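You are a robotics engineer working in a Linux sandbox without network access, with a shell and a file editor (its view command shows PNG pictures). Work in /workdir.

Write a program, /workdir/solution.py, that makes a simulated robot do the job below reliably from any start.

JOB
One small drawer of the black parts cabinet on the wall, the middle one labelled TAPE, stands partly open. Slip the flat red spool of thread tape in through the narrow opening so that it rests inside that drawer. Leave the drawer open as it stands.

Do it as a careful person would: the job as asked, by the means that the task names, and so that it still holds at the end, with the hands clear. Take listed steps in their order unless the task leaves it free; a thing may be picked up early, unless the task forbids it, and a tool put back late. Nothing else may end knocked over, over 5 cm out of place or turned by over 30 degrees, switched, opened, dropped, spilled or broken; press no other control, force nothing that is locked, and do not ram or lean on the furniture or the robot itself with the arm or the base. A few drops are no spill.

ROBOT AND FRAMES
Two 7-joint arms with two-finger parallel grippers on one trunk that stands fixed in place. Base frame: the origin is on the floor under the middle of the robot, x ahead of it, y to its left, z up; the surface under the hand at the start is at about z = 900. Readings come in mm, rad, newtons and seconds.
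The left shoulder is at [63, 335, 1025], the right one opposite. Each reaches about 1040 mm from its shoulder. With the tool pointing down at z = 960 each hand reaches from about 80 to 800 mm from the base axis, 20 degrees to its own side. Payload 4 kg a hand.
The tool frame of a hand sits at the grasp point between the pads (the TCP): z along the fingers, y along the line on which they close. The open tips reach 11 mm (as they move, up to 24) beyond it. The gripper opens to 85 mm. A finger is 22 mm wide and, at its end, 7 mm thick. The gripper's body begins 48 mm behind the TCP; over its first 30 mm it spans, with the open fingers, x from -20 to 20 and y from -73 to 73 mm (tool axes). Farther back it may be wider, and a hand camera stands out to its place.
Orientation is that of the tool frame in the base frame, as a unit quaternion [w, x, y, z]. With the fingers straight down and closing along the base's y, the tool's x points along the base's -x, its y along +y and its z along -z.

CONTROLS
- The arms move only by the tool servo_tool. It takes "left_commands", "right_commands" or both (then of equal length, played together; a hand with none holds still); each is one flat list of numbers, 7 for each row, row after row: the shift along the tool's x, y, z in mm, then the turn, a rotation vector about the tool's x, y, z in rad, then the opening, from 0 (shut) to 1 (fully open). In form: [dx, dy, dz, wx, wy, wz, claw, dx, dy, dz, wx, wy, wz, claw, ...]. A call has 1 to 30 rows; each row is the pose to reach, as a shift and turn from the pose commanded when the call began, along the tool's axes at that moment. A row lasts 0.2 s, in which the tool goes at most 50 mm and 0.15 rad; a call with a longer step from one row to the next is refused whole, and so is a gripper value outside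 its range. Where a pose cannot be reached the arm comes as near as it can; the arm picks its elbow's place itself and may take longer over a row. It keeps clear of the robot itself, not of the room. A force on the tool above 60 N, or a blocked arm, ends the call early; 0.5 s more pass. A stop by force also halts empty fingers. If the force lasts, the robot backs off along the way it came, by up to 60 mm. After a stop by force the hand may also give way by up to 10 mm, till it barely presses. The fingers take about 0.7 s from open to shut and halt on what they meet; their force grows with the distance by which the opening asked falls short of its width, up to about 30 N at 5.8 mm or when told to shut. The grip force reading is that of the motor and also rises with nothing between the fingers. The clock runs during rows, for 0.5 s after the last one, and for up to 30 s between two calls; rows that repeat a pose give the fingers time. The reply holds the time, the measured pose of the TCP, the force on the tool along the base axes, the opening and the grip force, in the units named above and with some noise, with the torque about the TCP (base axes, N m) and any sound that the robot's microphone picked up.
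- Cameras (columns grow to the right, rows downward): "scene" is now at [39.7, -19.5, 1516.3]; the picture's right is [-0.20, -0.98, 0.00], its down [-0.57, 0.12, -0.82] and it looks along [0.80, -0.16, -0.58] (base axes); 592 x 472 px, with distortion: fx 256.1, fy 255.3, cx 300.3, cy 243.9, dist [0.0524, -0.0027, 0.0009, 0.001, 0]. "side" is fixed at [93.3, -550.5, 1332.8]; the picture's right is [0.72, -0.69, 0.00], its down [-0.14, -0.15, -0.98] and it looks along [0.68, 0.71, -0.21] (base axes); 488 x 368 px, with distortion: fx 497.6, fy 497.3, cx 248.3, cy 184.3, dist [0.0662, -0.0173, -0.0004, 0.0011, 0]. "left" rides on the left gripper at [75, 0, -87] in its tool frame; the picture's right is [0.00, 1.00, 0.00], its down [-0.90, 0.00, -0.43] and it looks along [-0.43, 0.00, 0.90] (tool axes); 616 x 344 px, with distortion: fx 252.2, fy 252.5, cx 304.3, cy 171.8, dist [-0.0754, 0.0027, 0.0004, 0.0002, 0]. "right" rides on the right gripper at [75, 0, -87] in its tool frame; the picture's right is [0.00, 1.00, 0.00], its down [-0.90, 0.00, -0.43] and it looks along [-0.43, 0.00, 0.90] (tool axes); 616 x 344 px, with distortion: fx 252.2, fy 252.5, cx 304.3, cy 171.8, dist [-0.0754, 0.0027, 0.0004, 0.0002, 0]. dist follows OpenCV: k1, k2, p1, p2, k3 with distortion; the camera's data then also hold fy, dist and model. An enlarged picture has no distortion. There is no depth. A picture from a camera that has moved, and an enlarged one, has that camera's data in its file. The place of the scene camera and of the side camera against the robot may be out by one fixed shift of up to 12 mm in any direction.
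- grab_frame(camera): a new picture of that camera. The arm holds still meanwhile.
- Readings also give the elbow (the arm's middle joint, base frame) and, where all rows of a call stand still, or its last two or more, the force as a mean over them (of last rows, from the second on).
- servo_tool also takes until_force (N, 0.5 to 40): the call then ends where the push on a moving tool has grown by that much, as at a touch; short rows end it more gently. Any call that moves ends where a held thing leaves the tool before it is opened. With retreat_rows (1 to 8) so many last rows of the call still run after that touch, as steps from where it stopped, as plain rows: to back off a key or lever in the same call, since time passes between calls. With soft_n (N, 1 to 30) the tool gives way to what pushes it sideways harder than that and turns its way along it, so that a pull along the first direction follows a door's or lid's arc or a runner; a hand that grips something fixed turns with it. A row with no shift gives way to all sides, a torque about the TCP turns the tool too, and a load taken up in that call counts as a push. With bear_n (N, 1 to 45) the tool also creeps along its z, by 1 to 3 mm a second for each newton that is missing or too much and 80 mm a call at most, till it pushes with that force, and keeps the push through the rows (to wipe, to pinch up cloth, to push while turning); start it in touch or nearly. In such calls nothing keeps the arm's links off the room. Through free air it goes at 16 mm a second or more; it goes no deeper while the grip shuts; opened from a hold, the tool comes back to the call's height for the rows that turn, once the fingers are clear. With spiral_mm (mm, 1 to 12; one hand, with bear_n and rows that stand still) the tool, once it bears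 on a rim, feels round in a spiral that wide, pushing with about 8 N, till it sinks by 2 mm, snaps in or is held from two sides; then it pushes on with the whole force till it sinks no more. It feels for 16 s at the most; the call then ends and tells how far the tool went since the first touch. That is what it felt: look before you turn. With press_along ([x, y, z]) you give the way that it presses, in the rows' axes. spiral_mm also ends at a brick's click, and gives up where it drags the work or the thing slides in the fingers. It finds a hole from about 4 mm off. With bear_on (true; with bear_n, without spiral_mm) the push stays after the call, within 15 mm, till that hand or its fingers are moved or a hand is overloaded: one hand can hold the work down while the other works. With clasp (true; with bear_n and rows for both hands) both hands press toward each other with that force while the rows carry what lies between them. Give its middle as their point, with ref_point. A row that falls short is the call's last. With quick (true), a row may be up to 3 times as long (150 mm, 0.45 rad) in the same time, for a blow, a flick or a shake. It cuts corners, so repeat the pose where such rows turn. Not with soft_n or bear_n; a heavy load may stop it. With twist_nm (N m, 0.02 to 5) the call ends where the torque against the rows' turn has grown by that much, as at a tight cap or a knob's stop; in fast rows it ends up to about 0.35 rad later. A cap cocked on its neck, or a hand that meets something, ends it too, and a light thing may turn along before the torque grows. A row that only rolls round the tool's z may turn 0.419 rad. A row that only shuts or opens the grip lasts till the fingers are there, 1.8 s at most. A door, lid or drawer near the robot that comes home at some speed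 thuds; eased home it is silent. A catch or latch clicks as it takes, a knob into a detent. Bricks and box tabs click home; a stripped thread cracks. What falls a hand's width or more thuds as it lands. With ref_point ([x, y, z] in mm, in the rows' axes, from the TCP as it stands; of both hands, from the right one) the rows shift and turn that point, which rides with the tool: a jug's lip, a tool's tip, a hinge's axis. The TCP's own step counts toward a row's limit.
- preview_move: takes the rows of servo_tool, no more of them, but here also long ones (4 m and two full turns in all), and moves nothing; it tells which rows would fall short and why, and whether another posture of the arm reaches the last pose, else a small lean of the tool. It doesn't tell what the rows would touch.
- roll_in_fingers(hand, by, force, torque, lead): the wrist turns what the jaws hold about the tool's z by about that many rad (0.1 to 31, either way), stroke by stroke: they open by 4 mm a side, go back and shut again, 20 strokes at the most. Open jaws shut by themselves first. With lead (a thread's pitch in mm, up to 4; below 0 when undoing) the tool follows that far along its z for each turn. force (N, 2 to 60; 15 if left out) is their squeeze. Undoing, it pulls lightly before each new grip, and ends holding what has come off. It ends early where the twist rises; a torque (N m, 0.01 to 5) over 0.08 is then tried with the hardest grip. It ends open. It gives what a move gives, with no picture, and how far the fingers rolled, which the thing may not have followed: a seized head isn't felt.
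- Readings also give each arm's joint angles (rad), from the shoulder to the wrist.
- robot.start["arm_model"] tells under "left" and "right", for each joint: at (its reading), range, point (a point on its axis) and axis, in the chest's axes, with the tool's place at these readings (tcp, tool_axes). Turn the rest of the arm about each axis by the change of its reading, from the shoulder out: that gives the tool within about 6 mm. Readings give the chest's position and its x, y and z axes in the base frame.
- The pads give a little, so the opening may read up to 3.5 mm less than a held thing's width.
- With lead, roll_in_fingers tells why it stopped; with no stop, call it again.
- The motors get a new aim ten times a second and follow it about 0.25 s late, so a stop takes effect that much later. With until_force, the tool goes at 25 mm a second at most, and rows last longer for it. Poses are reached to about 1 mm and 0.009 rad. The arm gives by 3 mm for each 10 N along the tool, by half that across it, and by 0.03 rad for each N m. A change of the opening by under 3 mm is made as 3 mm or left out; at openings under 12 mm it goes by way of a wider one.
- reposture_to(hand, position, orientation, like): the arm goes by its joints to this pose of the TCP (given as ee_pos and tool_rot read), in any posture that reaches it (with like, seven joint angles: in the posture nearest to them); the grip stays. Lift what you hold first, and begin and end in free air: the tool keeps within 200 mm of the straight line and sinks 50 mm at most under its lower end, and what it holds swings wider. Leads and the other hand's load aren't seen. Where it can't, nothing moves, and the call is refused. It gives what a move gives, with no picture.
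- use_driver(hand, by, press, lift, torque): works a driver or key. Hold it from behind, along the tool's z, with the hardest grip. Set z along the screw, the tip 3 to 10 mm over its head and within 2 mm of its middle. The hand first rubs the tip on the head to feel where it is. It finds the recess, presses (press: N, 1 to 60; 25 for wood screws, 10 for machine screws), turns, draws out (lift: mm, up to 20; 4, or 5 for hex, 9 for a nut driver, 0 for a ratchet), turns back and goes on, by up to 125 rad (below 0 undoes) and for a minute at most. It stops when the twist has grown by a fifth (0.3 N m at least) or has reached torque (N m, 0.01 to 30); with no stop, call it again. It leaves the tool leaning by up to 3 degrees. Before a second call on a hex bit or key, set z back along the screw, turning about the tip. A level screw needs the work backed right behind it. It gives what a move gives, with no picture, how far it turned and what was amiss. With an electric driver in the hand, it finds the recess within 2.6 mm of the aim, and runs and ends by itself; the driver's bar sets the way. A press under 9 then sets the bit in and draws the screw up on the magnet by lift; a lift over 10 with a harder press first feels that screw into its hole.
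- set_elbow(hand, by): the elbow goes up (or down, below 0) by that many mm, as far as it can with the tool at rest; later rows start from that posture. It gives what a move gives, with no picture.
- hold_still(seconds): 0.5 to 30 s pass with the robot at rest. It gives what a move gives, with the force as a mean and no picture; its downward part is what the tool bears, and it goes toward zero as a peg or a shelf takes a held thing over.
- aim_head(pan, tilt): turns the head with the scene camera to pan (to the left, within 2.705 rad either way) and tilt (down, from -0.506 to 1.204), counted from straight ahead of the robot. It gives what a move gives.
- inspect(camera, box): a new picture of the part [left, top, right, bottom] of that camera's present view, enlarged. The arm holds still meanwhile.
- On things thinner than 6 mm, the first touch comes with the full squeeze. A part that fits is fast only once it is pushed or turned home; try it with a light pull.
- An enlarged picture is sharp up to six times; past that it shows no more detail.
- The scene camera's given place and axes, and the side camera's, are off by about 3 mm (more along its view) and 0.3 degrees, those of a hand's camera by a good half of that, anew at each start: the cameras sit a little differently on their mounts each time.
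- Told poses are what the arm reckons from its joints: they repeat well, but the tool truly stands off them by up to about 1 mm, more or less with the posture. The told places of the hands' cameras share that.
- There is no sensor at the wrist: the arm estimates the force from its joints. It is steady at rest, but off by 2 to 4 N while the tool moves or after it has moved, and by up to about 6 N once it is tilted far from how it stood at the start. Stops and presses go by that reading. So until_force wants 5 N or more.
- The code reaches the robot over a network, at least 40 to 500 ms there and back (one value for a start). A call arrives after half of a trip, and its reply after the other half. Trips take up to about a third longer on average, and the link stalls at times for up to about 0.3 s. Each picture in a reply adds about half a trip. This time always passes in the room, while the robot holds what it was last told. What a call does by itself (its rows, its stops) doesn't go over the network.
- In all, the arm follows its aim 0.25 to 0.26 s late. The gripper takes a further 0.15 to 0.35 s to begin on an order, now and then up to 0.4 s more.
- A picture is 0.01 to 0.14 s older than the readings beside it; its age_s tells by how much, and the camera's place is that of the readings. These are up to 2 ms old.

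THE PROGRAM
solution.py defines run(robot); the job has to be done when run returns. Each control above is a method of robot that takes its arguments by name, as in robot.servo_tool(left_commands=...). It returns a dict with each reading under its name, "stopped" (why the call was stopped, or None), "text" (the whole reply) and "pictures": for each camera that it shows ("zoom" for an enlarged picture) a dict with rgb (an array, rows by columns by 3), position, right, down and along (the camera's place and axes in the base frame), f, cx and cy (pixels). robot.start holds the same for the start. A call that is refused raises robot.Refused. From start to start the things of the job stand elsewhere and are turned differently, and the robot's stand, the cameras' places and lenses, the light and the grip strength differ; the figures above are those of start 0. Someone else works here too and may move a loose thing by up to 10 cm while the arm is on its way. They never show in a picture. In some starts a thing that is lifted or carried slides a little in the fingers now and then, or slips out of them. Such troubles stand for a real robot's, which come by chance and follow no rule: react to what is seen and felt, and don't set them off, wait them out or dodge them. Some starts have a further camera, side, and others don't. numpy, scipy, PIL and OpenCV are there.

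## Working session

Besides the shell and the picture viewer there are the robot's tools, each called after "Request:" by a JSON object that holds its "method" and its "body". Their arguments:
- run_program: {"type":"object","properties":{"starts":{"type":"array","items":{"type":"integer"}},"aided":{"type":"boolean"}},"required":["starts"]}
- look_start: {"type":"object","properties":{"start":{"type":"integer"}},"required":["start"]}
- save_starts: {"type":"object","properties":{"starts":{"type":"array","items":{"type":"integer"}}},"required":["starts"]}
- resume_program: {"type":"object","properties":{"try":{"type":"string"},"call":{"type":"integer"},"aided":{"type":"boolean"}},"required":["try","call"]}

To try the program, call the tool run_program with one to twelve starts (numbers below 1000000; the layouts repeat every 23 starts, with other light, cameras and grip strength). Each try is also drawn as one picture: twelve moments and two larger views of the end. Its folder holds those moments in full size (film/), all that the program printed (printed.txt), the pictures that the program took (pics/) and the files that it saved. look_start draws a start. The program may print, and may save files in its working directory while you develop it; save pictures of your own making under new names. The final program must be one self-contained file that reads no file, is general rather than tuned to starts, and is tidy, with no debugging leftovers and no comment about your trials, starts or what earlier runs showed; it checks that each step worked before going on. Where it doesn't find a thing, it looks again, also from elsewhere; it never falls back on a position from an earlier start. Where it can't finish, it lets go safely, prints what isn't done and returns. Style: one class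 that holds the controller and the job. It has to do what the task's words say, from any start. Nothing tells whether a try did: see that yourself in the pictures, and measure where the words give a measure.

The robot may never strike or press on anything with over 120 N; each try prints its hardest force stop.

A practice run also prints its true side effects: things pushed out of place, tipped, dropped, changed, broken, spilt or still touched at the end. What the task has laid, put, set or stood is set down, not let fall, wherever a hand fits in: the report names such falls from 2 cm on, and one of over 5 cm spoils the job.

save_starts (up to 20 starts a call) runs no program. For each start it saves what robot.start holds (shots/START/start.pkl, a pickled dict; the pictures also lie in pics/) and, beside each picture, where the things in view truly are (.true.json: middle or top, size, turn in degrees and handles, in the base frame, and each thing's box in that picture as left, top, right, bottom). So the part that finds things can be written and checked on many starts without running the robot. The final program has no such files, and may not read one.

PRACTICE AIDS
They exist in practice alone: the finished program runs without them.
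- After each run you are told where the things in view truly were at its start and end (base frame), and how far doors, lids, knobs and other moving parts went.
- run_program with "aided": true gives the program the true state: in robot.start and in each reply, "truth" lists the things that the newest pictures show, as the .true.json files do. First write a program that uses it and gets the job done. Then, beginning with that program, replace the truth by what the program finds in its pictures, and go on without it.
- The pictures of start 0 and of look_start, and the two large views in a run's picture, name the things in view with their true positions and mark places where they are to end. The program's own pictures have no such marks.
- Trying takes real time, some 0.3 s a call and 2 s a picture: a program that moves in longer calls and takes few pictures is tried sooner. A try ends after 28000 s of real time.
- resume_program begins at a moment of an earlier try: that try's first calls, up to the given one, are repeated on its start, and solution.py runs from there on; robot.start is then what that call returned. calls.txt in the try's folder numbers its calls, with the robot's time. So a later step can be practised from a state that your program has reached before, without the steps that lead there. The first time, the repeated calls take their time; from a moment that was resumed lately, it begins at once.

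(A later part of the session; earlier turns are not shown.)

```bash
cd /workdir && cat solution.py
```

```text
"""Lay the red spool of thread tape in the part-open TAPE drawer of the wall cabinet.

The hand grips the spool across its diameter, reaches over the drawer's tall front at a
slant, and lets go as near the drawer's floor as its reach and its own shape allow.

Lengths are in mm, angles in degrees unless named otherwise. A pose is (position, axes).
The cabinet frame has its origin in the cabinet's face, at the middle of the TAPE
drawer's floor, with x into the cabinet and z up.
"""
import itertools

import cv2
import numpy as np
from scipy.ndimage import map_coordinates
from scipy.optimize import least_squares
from scipy.spatial import cKDTree
from scipy.spatial.transform import Rotation

UP = np.array([0.0, 0.0, 1.0])
COUNTER_Z = 900.0

SPOOL_RADIUS = 27.0
SPOOL_HALF = 7.5                    # half of its thickness
HOLE_RADIUS = 12.5

CABINET_HALF_WIDTH = 215.0
CABINET_BOTTOM, CABINET_TOP = -82.0, 142.0
DRAWER_PITCH = (140.0, 72.0)        # from drawer to drawer: sideways, upward
DRAWER_DEPTH = 165.0
DRAWER_HALF_WIDTH = 62.0            # inside
DRAWER_TRAVEL = 115.0
FRONT_HALF_WIDTH = 67.0
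FRONT_HEIGHT = 61.5
SIDE_HEIGHT = 36.0
KNOB_Z, KNOB_RADIUS, KNOB_LENGTH = 26.5, 12.0, 24.0
LABEL_Z = 50.3
LABEL_HALF = (32.5, 7.0)
LETTERING_HALF = (17.5, 4.8)        # of the word TAPE

CAMERA_IN_TOOL = np.array([75.0, 0.0, -87.0])
CAMERA_TILT = 25.5                  # of the hand camera, toward the fingers
SRGB_OFFSET = 14.0                  # added to a pixel's value, it makes gains factors
PAD_HALF = 11.0
FULL_OPENING = 85.0
APPROACH_OPENING, HOLD_OPENING, RELEASE_OPENING = 67.0, 45.0, 61.0

STEEPEST_GRASP = 85
LAY_DOWN_PITCH = 60                 # the least, where the arm's reach allows
LARGEST_GRIP_OFFSET = 4.0
DRAWER_MARGIN = 3.5                 # kept between the hand and the drawer
GENTLE_GAP = 12.0                   # under the spool at release; over it, seek a better grip
LARGEST_GAP = 25.0
REGRIPS = 2
ATTEMPTS = 12


class SpoolJob:
    """Controls the robot and does the job. RuntimeError means that it can't go on."""

    def __init__(self, robot):
        self.robot = robot
        self.state = dict(robot.start)
        self.hand = "right"
        self.opening = FULL_OPENING
        self.home = None                    # pose of the working hand, out of the way
        self.camera_mount = CAMERA_IN_TOOL  # of the working hand, as measured
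        self.colour_gains = {camera: self.white_balance(picture)
                             for camera, picture in robot.start["pictures"].items()}
        self.cabinet = None                 # pose of the cabinet frame
        self.drawer_out = DRAWER_TRAVEL     # how far the drawer stands open
        self.held = None                    # the spool's middle and axis in the tool frame
        self.rest_spot = None               # free place where the spool can be laid down
        self.rest_yaw = 0.0                 # of the hand when it lays the spool there
        self.grip_offset = 0.0              # of the spool, from the pads' middle downward
        self.gentle_gap = GENTLE_GAP
        self.regrips = 0
        self.set_down = False               # whether the hand let go in the drawer as planned

    # ------------------------------------------------------------------ geometry

    @staticmethod
    def unit(v):
        return v / np.linalg.norm(v, axis=-1, keepdims=True)

    @staticmethod
    def turn(axis, angle):
        return Rotation.from_euler(axis, angle, degrees=True).as_matrix()

    def tool_axes(self, pitch, yaw, roll=0.0):
        """Fingers toward yaw and pitch below level, with the camera on top."""
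        level = np.array([[0.0, 0.0, 1.0], [0.0, -1.0, 0.0], [1.0, 0.0, 0.0]])
        return self.turn("ZYX", [yaw, pitch, roll]) @ level

    @staticmethod
    def between(a, b, share):
        turn = Rotation.from_matrix(a[1].T @ b[1]).as_rotvec()
        return a[0] + share * (b[0] - a[0]), a[1] @ Rotation.from_rotvec(share * turn).as_matrix()

    @staticmethod
    def backed(pose, distance):
        return pose[0] - distance * pose[1][:, 2], pose[1]

    @staticmethod
    def placed(points, pose):
        return np.asarray(points, float) @ pose[1].T + pose[0]

    @staticmethod
    def local(points, pose):
        return (points - pose[0]) @ pose[1]

    def axes_about(self, axis):
        side = self.unit(np.cross(axis, np.eye(3)[np.argmin(np.abs(axis))]))
        return np.column_stack([side, np.cross(axis, side), axis])

    @staticmethod
    def rings(radius, levels, count=60):
        angles = np.linspace(0, 2 * np.pi, count, endpoint=False)
        return np.array([[radius * np.cos(a), radius * np.sin(a), z]
                         for z in levels for a in angles])

    @staticmethod
    def box_edges(low, high):
        ticks = [np.linspace(a, b, int((b - a) / 3) + 2) for a, b in zip(low, high)]
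        grid = np.stack(np.meshgrid(*ticks), -1).reshape(-1, 3)
        return grid[((grid == low) | (grid == high)).sum(1) >= 2]

    def link_edges(self, a, b, half_width):
        """Outline of a finger link that runs from (y, z) = a to b."""
        spine = np.linspace([0, *a], [0, *b], 14)
        ends = self.rings(6.5, (-half_width, half_width), 6)[:, [2, 0, 1]]
        return (spine[:, None] + ends).reshape(-1, 3)

    @staticmethod
    def tip_reach(opening):
        """How far the fingertips reach beyond the TCP; they swing on 57 mm links."""
        return np.sqrt(57.15 ** 2 - (opening / 2 - 5) ** 2) - 32.1

    def hand_points(self, opening):
        """Points that outline fingers, gripper, cameras and wrist, in the tool frame."""
        pad, tip = opening / 2, self.tip_reach(opening)
        knuckle = (62.0, -87.6 + 0.33 * (FULL_OPENING - opening))
        finger = np.vstack([
            self.box_edges((-PAD_HALF, pad, tip - 37.5), (PAD_HALF, pad + 7.5, tip)),
            self.box_edges((-7.5, pad + 7.5, tip - 45), (7.5, pad + 13, tip - 7)),
            self.link_edges((12.7, -77), (pad + 7.7, tip - 45), 19.5),
            self.link_edges(knuckle, (pad + 25.5, tip - 51), 15)])
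        return np.vstack([
            finger, finger * [1, -1, 1],
            self.box_edges((-19, -25, -84), (19, 25, -63)),
            self.box_edges((-27, -18, -90), (27, 18, -82)),
            self.box_edges((-51, -18.5, -121), (-30, 18.5, -84)),
            self.box_edges((62, -14, -118), (100, 14, -81)),
            self.box_edges((30, -47, -162), (82, 47, -135)),
            self.rings(38, (-103, -120, -140), 30),
            self.rings(48, range(-350, -160, 20), 20)])

    def spool_points(self, middle, axis):
        rims = self.rings(SPOOL_RADIUS, (-SPOOL_HALF, 0, SPOOL_HALF))
        return self.placed(rims, (middle, self.axes_about(axis)))

    def moving_points(self, opening, held):
        """The hand with what it holds."""
        return np.vstack([self.hand_points(opening)] + ([self.spool_points(*held)] if held else []))

    def drawer_boxes(self):
        """Front, side walls and knob of the open drawer, in the cabinet frame."""
        front, inner = -self.drawer_out, DRAWER_HALF_WIDTH
        return np.array([
            [(front - 0.5, -FRONT_HALF_WIDTH, -4), (front + 3, FRONT_HALF_WIDTH, FRONT_HEIGHT)],
            [(front, inner, -4), (0, inner + 3, SIDE_HEIGHT)],
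            [(front, -inner - 3, -4), (0, -inner, SIDE_HEIGHT)],
            self.knob_box(front, 0, 0)])

    @staticmethod
    def knob_box(x, column, row):
        middle = np.array([x, column * DRAWER_PITCH[0], row * DRAWER_PITCH[1] + KNOB_Z])
        return [middle - (KNOB_LENGTH, KNOB_RADIUS, KNOB_RADIUS),
                middle + (0, KNOB_RADIUS, KNOB_RADIUS)]

    def clearance(self, points):
        """Least distance from these points to the cabinet, its drawer and what stands on it."""
        half, depth, above = CABINET_HALF_WIDTH, DRAWER_DEPTH + 10, CABINET_TOP + 300
        boxes = np.vstack([self.drawer_boxes(), [
            [(-self.drawer_out, -DRAWER_HALF_WIDTH, -8), (0, DRAWER_HALF_WIDTH, -6)],
            [(0, -half, FRONT_HEIGHT + 1.5), (depth, half, above)],
            [(0, -half, CABINET_BOTTOM), (depth, half, -6)],
            [(0, FRONT_HALF_WIDTH, -6), (depth, half, above)],
            [(0, -half, -6), (depth, -FRONT_HALF_WIDTH, above)]],
            [self.knob_box(0, *cell) for cell in self.shut_drawers()]])
        points = self.local(points, self.cabinet)
        apart = np.maximum(boxes[:, 0] - points.max(0), points.min(0) - boxes[:, 1]).max(1)
        least = 60.0
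        for low, high in boxes[apart < least]:
            outside = np.maximum(np.maximum(low - points, points - high), 0)
            least = min(least, np.sqrt(np.einsum("ij,ij->i", outside, outside).min()))
        return least

    def path_clearance(self, poses, points, spacing):
        least = np.inf
        for a, b in zip(poses, poses[1:]):
            for share in np.linspace(0, 1, int(np.linalg.norm(b[0] - a[0]) / spacing) + 3):
                least = min(least, self.clearance(self.placed(points, self.between(a, b, share))))
        return least

    @staticmethod
    def shut_drawers():
        return [cell for cell in itertools.product((-1, 0, 1), repeat=2) if cell != (0, 0)]

    def shoulder(self, hand):
        chest = np.array(self.state["chest position"]), np.array(self.state["chest axes"]).T
        return self.placed(self.robot.start["arm_model"][hand]["point"][1], chest)

    def heading(self, point):
        way = point - self.shoulder(self.hand)
        return np.degrees(np.arctan2(way[1], way[0]))

    def reachable(self, pose, spare=12.0):
        """Whether the wrist stays that much short of the outstretched arm's length."""
        model = self.robot.start["arm_model"][self.hand]
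        joints = np.array([model["point"][1], model["point"][3], model["point"][5], model["tcp"]])
        upper_arm, forearm, hand = np.linalg.norm(np.diff(joints, axis=0), axis=1)
        wrist = self.backed(pose, hand)[0]
        return np.linalg.norm(wrist - self.shoulder(self.hand)) <= upper_arm + forearm - spare

    # ------------------------------------------------------------------ control

    def pose(self, hand=None):
        hand = hand or self.hand
        w, x, y, z = self.state[hand + "_tool_rot"]
        return np.array(self.state[hand + "_ee_pos"]), Rotation.from_quat([x, y, z, w]).as_matrix()

    def servo(self, steps, hand=None, **options):
        rows = [float(v) for step in steps for v in (*step, self.opening / FULL_OPENING)]
        options[(hand or self.hand) + "_commands"] = rows
        self.state.update(self.robot.servo_tool(**options))

    def move(self, goal, step=35.0, guard=None, hand=None):
        """Go straight to a pose, step mm a row. Tells whether the hand got there."""
        start = self.pose(hand)
        shift = self.local(goal[0], start)
        turn = Rotation.from_matrix(start[1].T @ goal[1]).as_rotvec()
        count = int(max(np.linalg.norm(shift) / step, np.linalg.norm(turn) / 0.12)) + 1
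        if count > 27:
            return (self.move(self.between(start, goal, 0.5), step, guard, hand)
                    and self.move(goal, step, guard, hand))
        shares = np.minimum((np.arange(count + 2) + 0.5) / count, 1)
        self.servo(np.outer(shares, [*shift, *turn]), hand,
                   **({"until_force": guard} if guard else {}))
        position, axes = self.pose(hand)
        return (not self.state["stopped"] and np.linalg.norm(position - goal[0]) < 4
                and Rotation.from_matrix(axes.T @ goal[1]).magnitude() < 0.04)

    def travel(self, goal):
        """Go to a pose through free air, drawing back from the cabinet as far as needed."""
        start, points = self.pose(), self.moving_points(self.opening, self.held)[::3]
        at_ends = min(self.clearance(self.placed(points, pose)) for pose in (start, goal))
        into = self.cabinet[1][:, 0]
        depths = [pose[0] @ into for pose in (start, goal)]
        for back in range(0, 400, 30):
            limit = max(depths) - back
            detour = [(pose[0] - (depth - limit) * into, pose[1])
                      for pose, depth in zip((start, goal), depths) if depth > limit + 1]
            if self.path_clearance([start, *detour, goal], points, 15) >= min(25, 0.8 * at_ends):
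                return all(self.move(pose) for pose in (*detour, goal))
        return False

    def grip(self, opening):
        self.opening = opening
        self.servo(np.zeros((5, 6)))

    def grips_spool(self):
        return abs(self.state[self.hand + "_opening"] - 2 * SPOOL_RADIUS + 1) < 4.5

    # ------------------------------------------------------------------ pictures

    @staticmethod
    def white_balance(picture):
        """Gains that undo a camera's colour cast. The room's coolest common colour is grey."""
        pixels = cv2.blur(picture["rgb"].astype(np.float32), (5, 5)).reshape(-1, 3)
        pixels = pixels[(pixels.max(1) < 240) & (pixels.max(1) > 30)] + SRGB_OFFSET
        coolness = pixels[:, 2] / pixels[:, 0]
        low, high = np.percentile(coolness, (65, 90))
        grey = pixels[(coolness >= low) & (coolness <= high)].mean(0)
        return grey.mean() / grey

    def corrected(self, picture, camera):
        """A picture with its colour gains and, from the working hand, its measured place."""
        picture = dict(picture, gains=self.colour_gains[camera])
        if camera == self.hand:
            picture["position"] = self.placed(self.camera_mount, self.pose())
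        return picture

    def look(self, camera=None):
        camera = camera or self.hand
        return self.corrected(self.robot.grab_frame(camera=camera)["pictures"][camera], camera)

    def look_closely(self, picture, middle):
        """An enlarged picture of the spool that the hand's camera shows at middle."""
        size = np.array(picture["rgb"].shape[1::-1], float)
        radius = picture["f"] * SPOOL_RADIUS / ((middle - picture["position"]) @ picture["along"])
        half = size * np.clip(1.45 * radius / size[1], 0.1, 0.45)
        centre = np.clip(self.project(picture, middle), half, size - half)
        box = [float(v) for v in (*(centre - half), *(centre + half))]
        reply = self.robot.inspect(camera=self.hand, box=box)
        return self.corrected(reply["pictures"]["zoom"], self.hand)

    @staticmethod
    def camera_axes(picture):
        return np.column_stack([picture["right"], picture["down"], picture["along"]])

    @staticmethod
    def lens(picture):
        matrix = np.array([[picture["f"], 0, picture["cx"]],
                           [0, picture.get("fy", picture["f"]), picture["cy"]], [0, 0, 1]])
        return matrix, np.asarray(picture.get("dist", np.zeros(5)), float)

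    def project(self, picture, points):
        matrix, (k1, k2, p1, p2, k3) = self.lens(picture)
        seen = self.local(points, (picture["position"], self.camera_axes(picture)))
        x, y = (np.clip(seen[..., i] / np.maximum(seen[..., 2], 1), -2, 2) for i in (0, 1))
        r2 = x * x + y * y
< truncated lines 322-701 >
...aced([-self.drawer_out, aside, FRONT_HEIGHT + 60], self.cabinet), axes)
                 for aside in (0, -35, 25)]
        for view in (*above, self.cabinet_view(250)):
            self.travel(view)
            spool, _ = self.see_spool(tray, UP, 110)
            if spool and self.over_tray(spool[0]) and abs(spool[0][2] - tray[2]) < SPOOL_RADIUS:
                return True
        return False

    # ------------------------------------------------------------------ planning

    def grasp_pose(self, middle, axis, axes):
        """The pose nearest to axes that has the spool's diameter low between the fingertips."""
        closing = self.unit(axes[:, 1] - (axes[:, 1] @ axis) * axis)
        along = self.unit(axes[:, 2] - (axes[:, 2] @ closing) * closing)
        axes = np.column_stack([np.cross(closing, along), closing, along])
        height = middle[2] - self.spool_points(middle, axis)[:, 2].min()
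        below_axis, over_counter = self.grip_offset, 1.5
        spare = (height - over_counter - abs(closing[2]) * (SPOOL_RADIUS + 14)
                 - PAD_HALF * abs(axes[2, 0]) + below_axis * axes[2, 0])
        depth = np.clip(spare / max(-along[2], 0.2), 1.5, 9)
        return middle - axes @ [-below_axis, 0, self.tip_reach(2 * SPOOL_RADIUS) - depth], axes

    @staticmethod
    def hover_pose(grasp):
        return grasp[0] - 30 * grasp[1][:, 2] + 10 * UP, grasp[1]

    def can_grasp(self, grasp, points):
        return all(self.reachable(pose) and self.clearance(self.placed(points, pose)) > 15
                   for pose in (grasp, self.hover_pose(grasp)))

    def space_around(self, grasp, points, room):
        """How far the hand stays from the spool's neighbours; its higher parts may overhang."""
        hand = self.placed(points, grasp)
        height = hand[:, 2] - hand[:, 2].min()
        low = height < 100
        return (room(hand[low]) + 0.5 * np.maximum(height[low] - 20, 0)).min()

    def plan_grasp(self, middle, axis, room):
        """The steepest grasp that keeps the hand off the cabinet and the spool's neighbours."""
        points = self.hand_points(APPROACH_OPENING)[::3]
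        options = []
        for pitch, swing in itertools.product(range(STEEPEST_GRASP, 20, -5), range(-100, 101, 10)):
            axes = self.tool_axes(pitch, self.heading(middle) + swing)
            skew = abs(axes[:, 1] @ axis)
            if skew > 0.2 or abs(swing) * np.cos(np.radians(pitch)) > 30:
                continue
            grasp = self.grasp_pose(middle, axis, axes)
            space = self.space_around(grasp, points, room)
            merit = 4 * min(space, 8) + min(space, 20) + pitch - 0.05 * abs(swing) - 100 * skew
            options.append((merit, grasp))
        options.sort(key=lambda option: -option[0])
        return next((grasp for _, grasp in options if self.can_grasp(grasp, points)), None)

    def plan_rest_spot(self, middle, axis, grasp, room):
        """The free place near the spool that allows the steepest grip, and the hand's yaw there."""
        def grasp_at(spot, pitch):
            return self.grasp_pose(spot, UP, self.tool_axes(pitch, self.heading(spot)))

        points = self.hand_points(APPROACH_OPENING)[::3]
        here = np.array([*middle[:2], self.spool_points(middle, axis)[:, 2].min() + SPOOL_HALF])
        spots = here + np.vstack([self.rings(radius, [0], 36) for radius in range(10, 190, 15)])
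        spots = [spot for spot in spots
                 if self.space_around(grasp_at(spot, LAY_DOWN_PITCH), points, room) > 10]
        for pitch, spot in itertools.product(range(STEEPEST_GRASP, 40, -5), spots):
            steep = grasp_at(spot, pitch)
            if self.reachable(self.hover_pose(steep), 18) and self.can_grasp(steep, points):
                return spot, self.heading(spot)
        return here, np.degrees(np.arctan2(grasp[1][0, 1], -grasp[1][1, 1]))

    def lowest_pose(self, held, axes, x, y, points, margin):
        """The pose that has the spool's middle over (x, y) in the drawer, as low as it can go."""
        position = self.placed([x, y, 0], self.cabinet) - axes @ held[0]
        spool = self.local(self.placed(self.spool_points(*held), (position, axes)), self.cabinet)
        points = self.local(self.placed(points, (position, axes)), self.cabinet)
        lift = 1.0 - points[:, 2].min()
        for low, high in self.drawer_boxes():
            outside = np.maximum(np.maximum(low - points, points - high)[:, :2], 0)
            slack = margin ** 2 - (outside ** 2).sum(1)
            over = slack > 0
            lift = np.max(high[2] + np.sqrt(slack[over]) - points[over, 2], initial=lift)
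        return (position + lift * UP, axes), lift + spool[:, 2].min()

    def plan_release(self, held, margin):
        """Poses from before the drawer in to the release, and the gap left under the spool."""
        points = self.moving_points(RELEASE_OPENING, held)
        into, across = self.cabinet[1][:, 0], self.cabinet[1][:, 1]
        nearest = max(-self.drawer_out + 50, -45)
        options = []
        for swing, lean, x, y in itertools.product((-4, 0, 4), (0.7, 0.85, 1.0),
                                                   nearest + np.arange(-16, 29, 4), (-6, 0, 6)):
            yaw = self.heading(self.cabinet[0]) + swing
            for pitch in np.arange(50, 10, -0.5):
                axes = self.tool_axes(pitch, yaw)
                along_front = np.degrees(np.arctan(-(axes[:, 0] @ across) / (axes[:, 1] @ across)))
                axes = self.tool_axes(pitch, yaw, lean * along_front)
                on_floor = self.placed([x, y, SPOOL_HALF], self.cabinet) - axes @ held[0]
                if not self.reachable((on_floor, axes), 6):
                    continue
                pose, gap = self.lowest_pose(held, axes, x, y, points, margin)
                if self.reachable(pose, 6):
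                    options.append((gap + 0.1 * x + 0.03 * abs(y) - 0.1 * pitch, gap, pose))
                    break
        for _, gap, release in sorted(options, key=lambda option: option[0]):
            entry = self.backed(release, 22)
            rise = FRONT_HEIGHT + 15 - gap
            above = (release[0] + rise * UP - 45 * into,
                     Rotation.from_rotvec(-0.07 * across).as_matrix() @ release[1])
            if (self.path_clearance([entry, release], points, 5) > margin - 0.7
                    and self.path_clearance([above, entry], points, 5) > margin - 0.7):
                before = above[0] - 70 * into + 15 * UP, above[1]
                return [before, above, entry, self.backed(release, 5), release], gap
        return None, np.inf

    def plan_hold(self):
        """Settle how to hold the spool: amid the pads, or lower if the drawer is hard to reach."""
        grasp = self.grasp_pose(np.zeros(3), UP, self.tool_axes(STEEPEST_GRASP, 0))
        _, gap = self.plan_release((self.local(np.zeros(3), grasp), UP @ grasp[1]), DRAWER_MARGIN)
        self.grip_offset = np.clip(gap + 3 - GENTLE_GAP, 0, LARGEST_GRIP_OFFSET)
        self.gentle_gap = np.clip(gap + 3 - self.grip_offset, GENTLE_GAP, LARGEST_GAP)

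    # ------------------------------------------------------------------ the job

    def prepare(self):
        """Clear the head's view, find the cabinet and turn the nearer hand's camera toward it."""
        for hand in ("left", "right"):
            position, axes = self.pose(hand)
            shoulder = self.shoulder(hand)
            swing = np.degrees(np.arctan2(*(position - shoulder)[1::-1]))
            aside = np.array([shoulder[0] + 320, 0.95 * shoulder[1], position[2]])
            self.move((aside, self.turn("z", -swing) @ axes), hand=hand)
        self.find_cabinet()
        self.hand = "left" if self.cabinet[0][1] > 40 else "right"

        position, axes = self.pose()
        model = self.robot.start["arm_model"][self.hand]
        sense = -np.sign(model["axis"][6][2] * self.state[self.hand + "_joint angles"][6])
        facing = np.degrees(np.arctan2(axes[1, 0], axes[0, 0]))
        half_turn = sense * (-sense * facing % 360) / 2
        self.home = position + (100, 0, 0), self.tool_axes(65, 0)
        if not (self.move((position + (30, 0, 0), self.turn("z", half_turn) @ axes))
                and self.move(self.home)):
            raise RuntimeError("the hand could not be turned toward the cabinet")
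        for view in ((330, 0), (380, 80), (380, -80), (450, 0)):
            self.travel(self.cabinet_view(*view))
            if self.calibrate_camera():
                return
        raise RuntimeError("the hand's camera could not be checked against the fingers")

    def come_down(self, hover):
        """Go to a pose just over the counter, passing above the things that lie there."""
        points = self.hand_points(self.opening)
        for pose in (self.pose(), hover):
            high = self.backed(pose, 60)
            if pose[0][2] < hover[0][2] + 40 and self.can_grasp(high, points):
                self.travel(high)
        return self.travel(hover)

    def pick(self):
        """Grip the spool and lift it off the counter. Tells whether the hand holds it."""
        def settled(spool):
            return spool[0], UP if abs(spool[1][2]) > np.cos(np.radians(9)) else spool[1]

        if self.opening < FULL_OPENING:
            self.grip(FULL_OPENING)
        spool, picture = self.find_spool()
        middle, axis = settled(spool)
        room = self.free_room(picture, middle, axis)
        grasp = self.plan_grasp(middle, axis, room)
        if grasp is None:
            raise RuntimeError("the spool lies where the hand can't grip it")
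        self.rest_spot, self.rest_yaw = self.plan_rest_spot(middle, axis, grasp, room)

        self.opening = APPROACH_OPENING
        hover = self.hover_pose(grasp)
        if not self.come_down(hover):
            return False
        spool, _ = self.see_spool(middle, axis, 25)
        if spool and np.linalg.norm((spool[0] - middle)[:2]) < 10:
            self.rest_spot[2] += spool[0][2] - middle[2]
            middle, axis = settled(spool)
            grasp = self.grasp_pose(middle, axis, grasp[1])
            hover = self.hover_pose(grasp)
            if self.move(self.between(hover, grasp, 0.5), step=10, guard=10):
                self.move(grasp, step=4, guard=8)
            spool = self.fit_spool(self.look(), middle, axis, 6)
            if spool and np.linalg.norm(self.pose()[0] - grasp[0]) < 5:
                self.grip(HOLD_OPENING)
                self.held = self.local(middle, self.pose()), axis @ self.pose()[1]
                if not self.grips_spool():
                    self.let_go(APPROACH_OPENING)
        self.move(hover, step=12)
        return self.held is not None and self.check_hold()

    def let_go(self, opening):
        self.grip(opening)
        self.held = None

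    def rest_pose(self):
        """The pose that lays the held spool on its rest spot, flat or nearly so."""
        middle, axis = self.held
        flat = np.degrees(np.arctan2(-axis[2], axis[0])) % 180
        points = self.moving_points(APPROACH_OPENING, self.held)
        for pitch in np.arange(np.clip(flat, LAY_DOWN_PITCH, 95), 22, -3):
            axes = self.tool_axes(pitch, self.rest_yaw)
            position = self.rest_spot - axes @ middle
            position[2] = self.rest_spot[2] - SPOOL_HALF - (points @ axes[2]).min()
            if self.can_grasp((position, axes), points):
                break
        return position, axes

    def lay_down(self):
        """Lay the spool back on the counter and lift the hand off it."""
        self.come_down(self.hover_pose(self.rest_pose()))
        if not self.check_hold():
            return
        rest = self.rest_pose()
        for guard in (6, 9):
            self.move(rest, step=4, guard=guard)
            if self.pose()[0][2] - rest[0][2] < GENTLE_GAP:
                break
        self.let_go(APPROACH_OPENING)
        self.move(self.hover_pose(self.pose()), step=12)

    def has_slid(self, held):
        """Whether the spool has moved in the fingers since it sat as in held."""
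        apart, _ = cKDTree(self.spool_points(*held)).query(self.spool_points(*self.held))
        return apart.max() > 2.8

    def place(self, margin):
        """Carry the spool into the drawer. False if it was laid down for a better grip instead."""
        for _ in range(5):
            planned = self.held
            path, gap = self.plan_release(planned, margin)
            if gap > (self.gentle_gap if self.regrips < REGRIPS else LARGEST_GAP):
                break
            arrived = self.travel(path[0])
            if self.check_hold() and arrived and not self.has_slid(planned):
                self.lower_in(path, planned)
            if not self.held:
                return True
        self.regrips += 1
        self.lay_down()
        return False

    def lower_in(self, path, planned):
        """Follow the path into the drawer, let go if all is as planned, and come back."""
        before, above, entry, almost, release = path
        if (self.move(above, step=20) and self.move(entry, step=8, guard=8)
                and self.check_hold() and not self.has_slid(planned)):
            if self.move(almost, step=4, guard=7):
                self.move(release, step=2, guard=6)
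            if np.linalg.norm(self.pose()[0] - release[0]) < 10:
                self.set_down = self.grips_spool()
                self.let_go(RELEASE_OPENING)
            self.move(entry, step=6)
        self.move(above, step=10)
        if self.held:
            self.move(before, step=20)
            self.check_hold()

    def work(self):
        self.prepare()
        self.measure_cabinet()
        stood_open = self.drawer_out
        self.plan_hold()
        for attempt in range(ATTEMPTS):
            if not self.held and not self.pick():
                continue
            self.set_down = False
            if self.place(DRAWER_MARGIN + 0.2 * attempt) and self.spool_in_drawer():
                break
        else:
            raise RuntimeError("the spool could not be brought into the drawer")
        self.travel(self.cabinet_view(250))
        stands_open = self.fit_drawer(self.look())
        self.travel(self.home)
        if stands_open is None or abs(stands_open - stood_open) > 5:
            print("The spool rests in the TAPE drawer, but the drawer may not stand as it did.")
        elif not self.set_down:
            print("The spool rests in the TAPE drawer, but it slipped in and was not set down.")
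        else:
            print("Done: the spool rests in the TAPE drawer, which stands open as it did.")

    def run(self):
        try:
            self.work()
        except (RuntimeError, self.robot.Refused) as trouble:
            print(f"Not done: the spool is not known to rest in the TAPE drawer; {trouble}.")
            if self.held:
                self.lay_down()
            if self.home:
                self.travel(self.home)


def run(robot):
    SpoolJob(robot).run()
```

View /workdir/runs/014_start13/film.png

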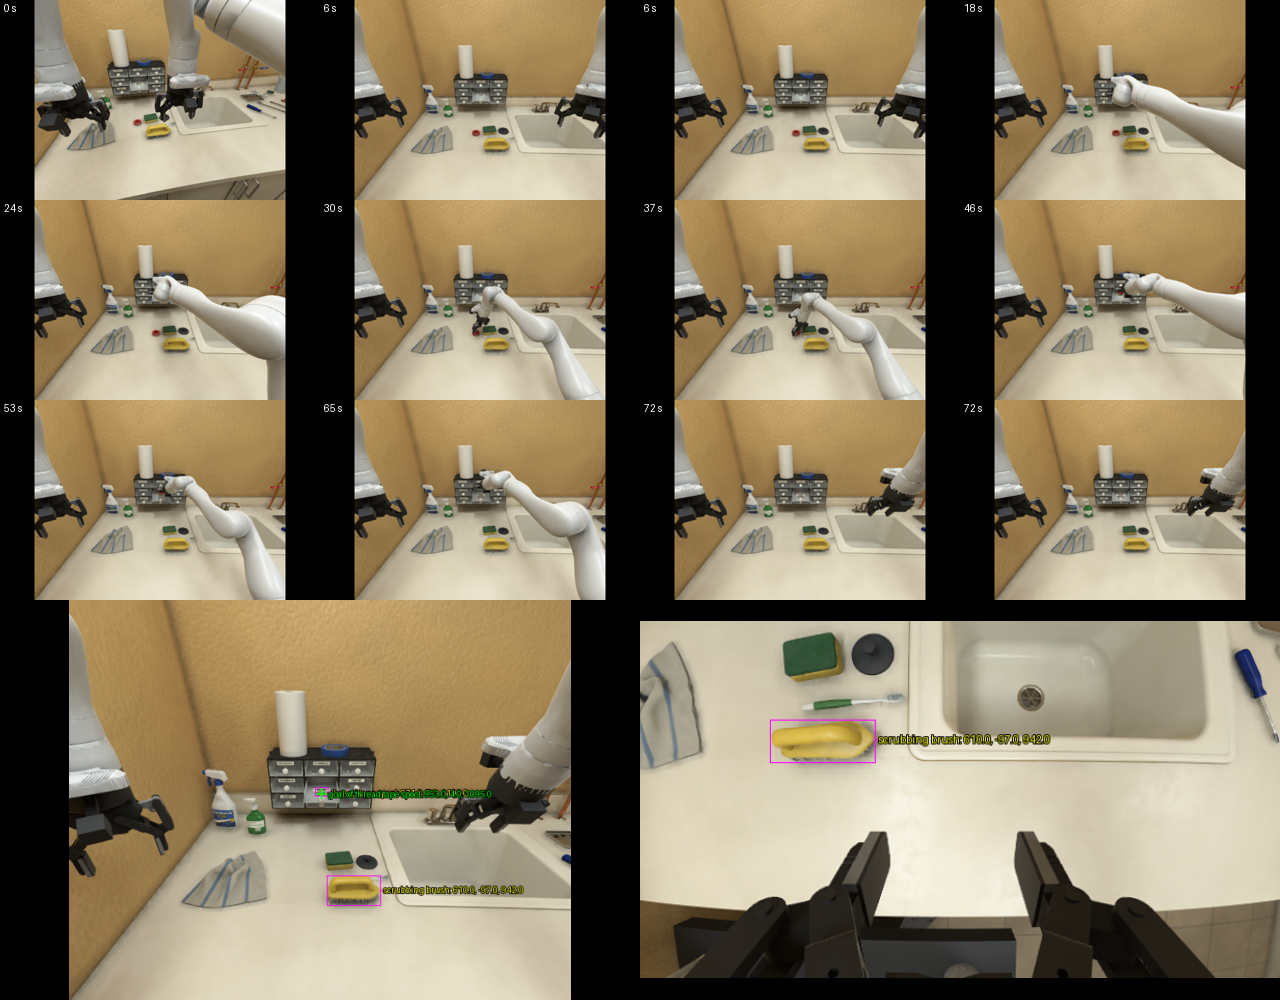

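View /workdir/runs/014_start12/film.png

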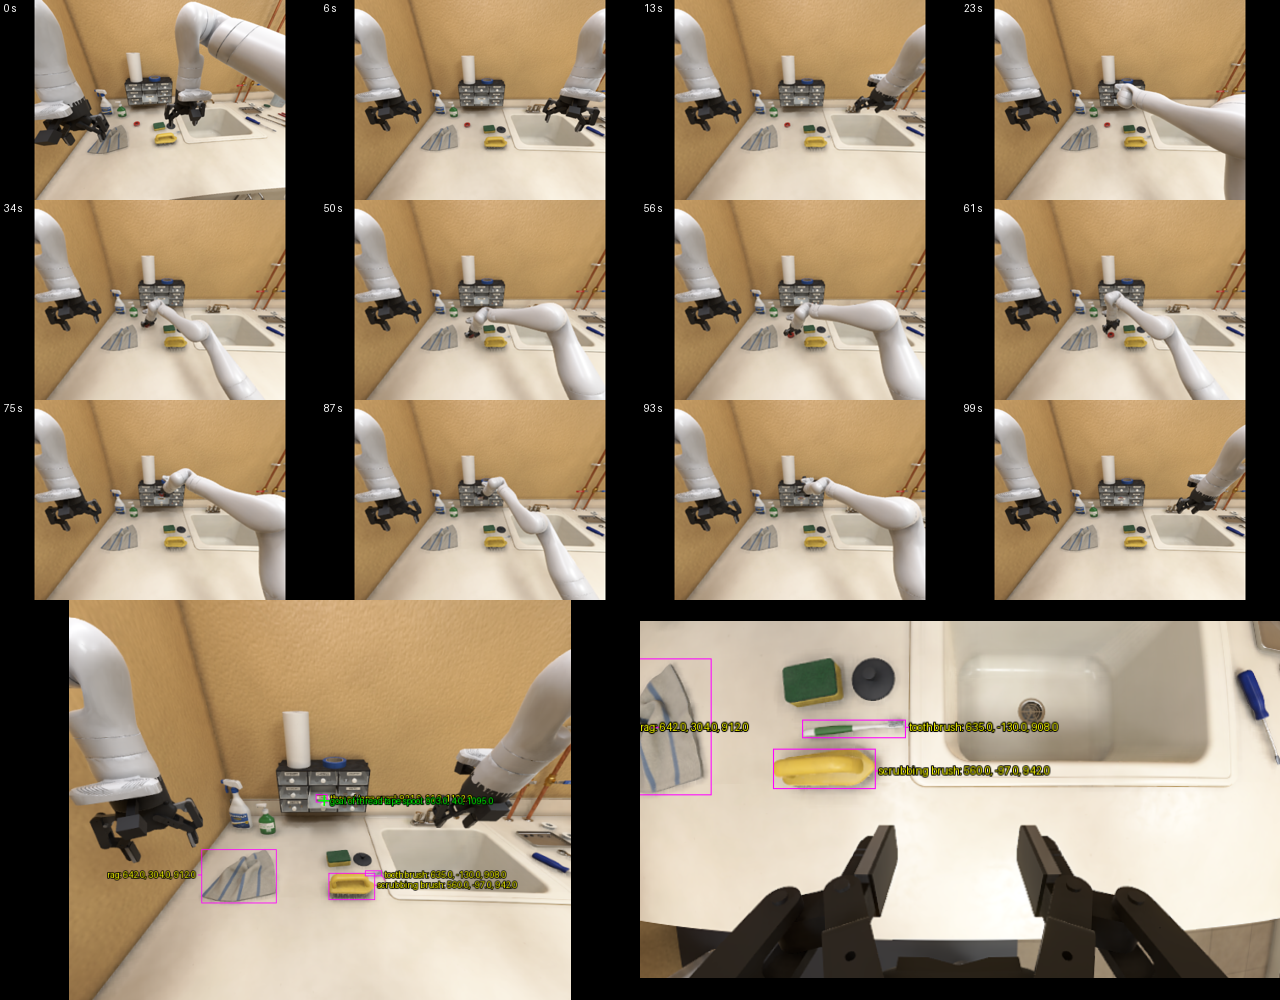

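```bash
cd /workdir && for d in runs/014_*; do echo "$d: $(cmp $d/solution.py solution.py && echo same) | $(cat $d/printed.txt)"; done
```

```text
runs/014_start12: same | Done: the spool rests in the TAPE drawer, which stands open as it did.
runs/014_start13: same | Done: the spool rests in the TAPE drawer, which stands open as it did.
runs/014_start14: same | Done: the spool rests in the TAPE drawer, which stands open as it did.
runs/014_start15: same | Done: the spool rests in the TAPE drawer, which stands open as it did.
runs/014_start16: same | Done: the spool rests in the TAPE drawer, which stands open as it did.
runs/014_start17: same | Done: the spool rests in the TAPE drawer, which stands open as it did.
runs/014_start18: same | Done: the spool rests in the TAPE drawer, which stands open as it did.
runs/014_start19: same | Done: the spool rests in the TAPE drawer, which stands open as it did.
runs/014_start20: same | Done: the spool rests in the TAPE drawer, which stands open as it did.
runs/014_start21: same | Done: the spool rests in the TAPE drawer, which stands open as it did.
runs/014_start22: same | Done: the spool rests in the TAPE drawer, which stands open as it did.
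```

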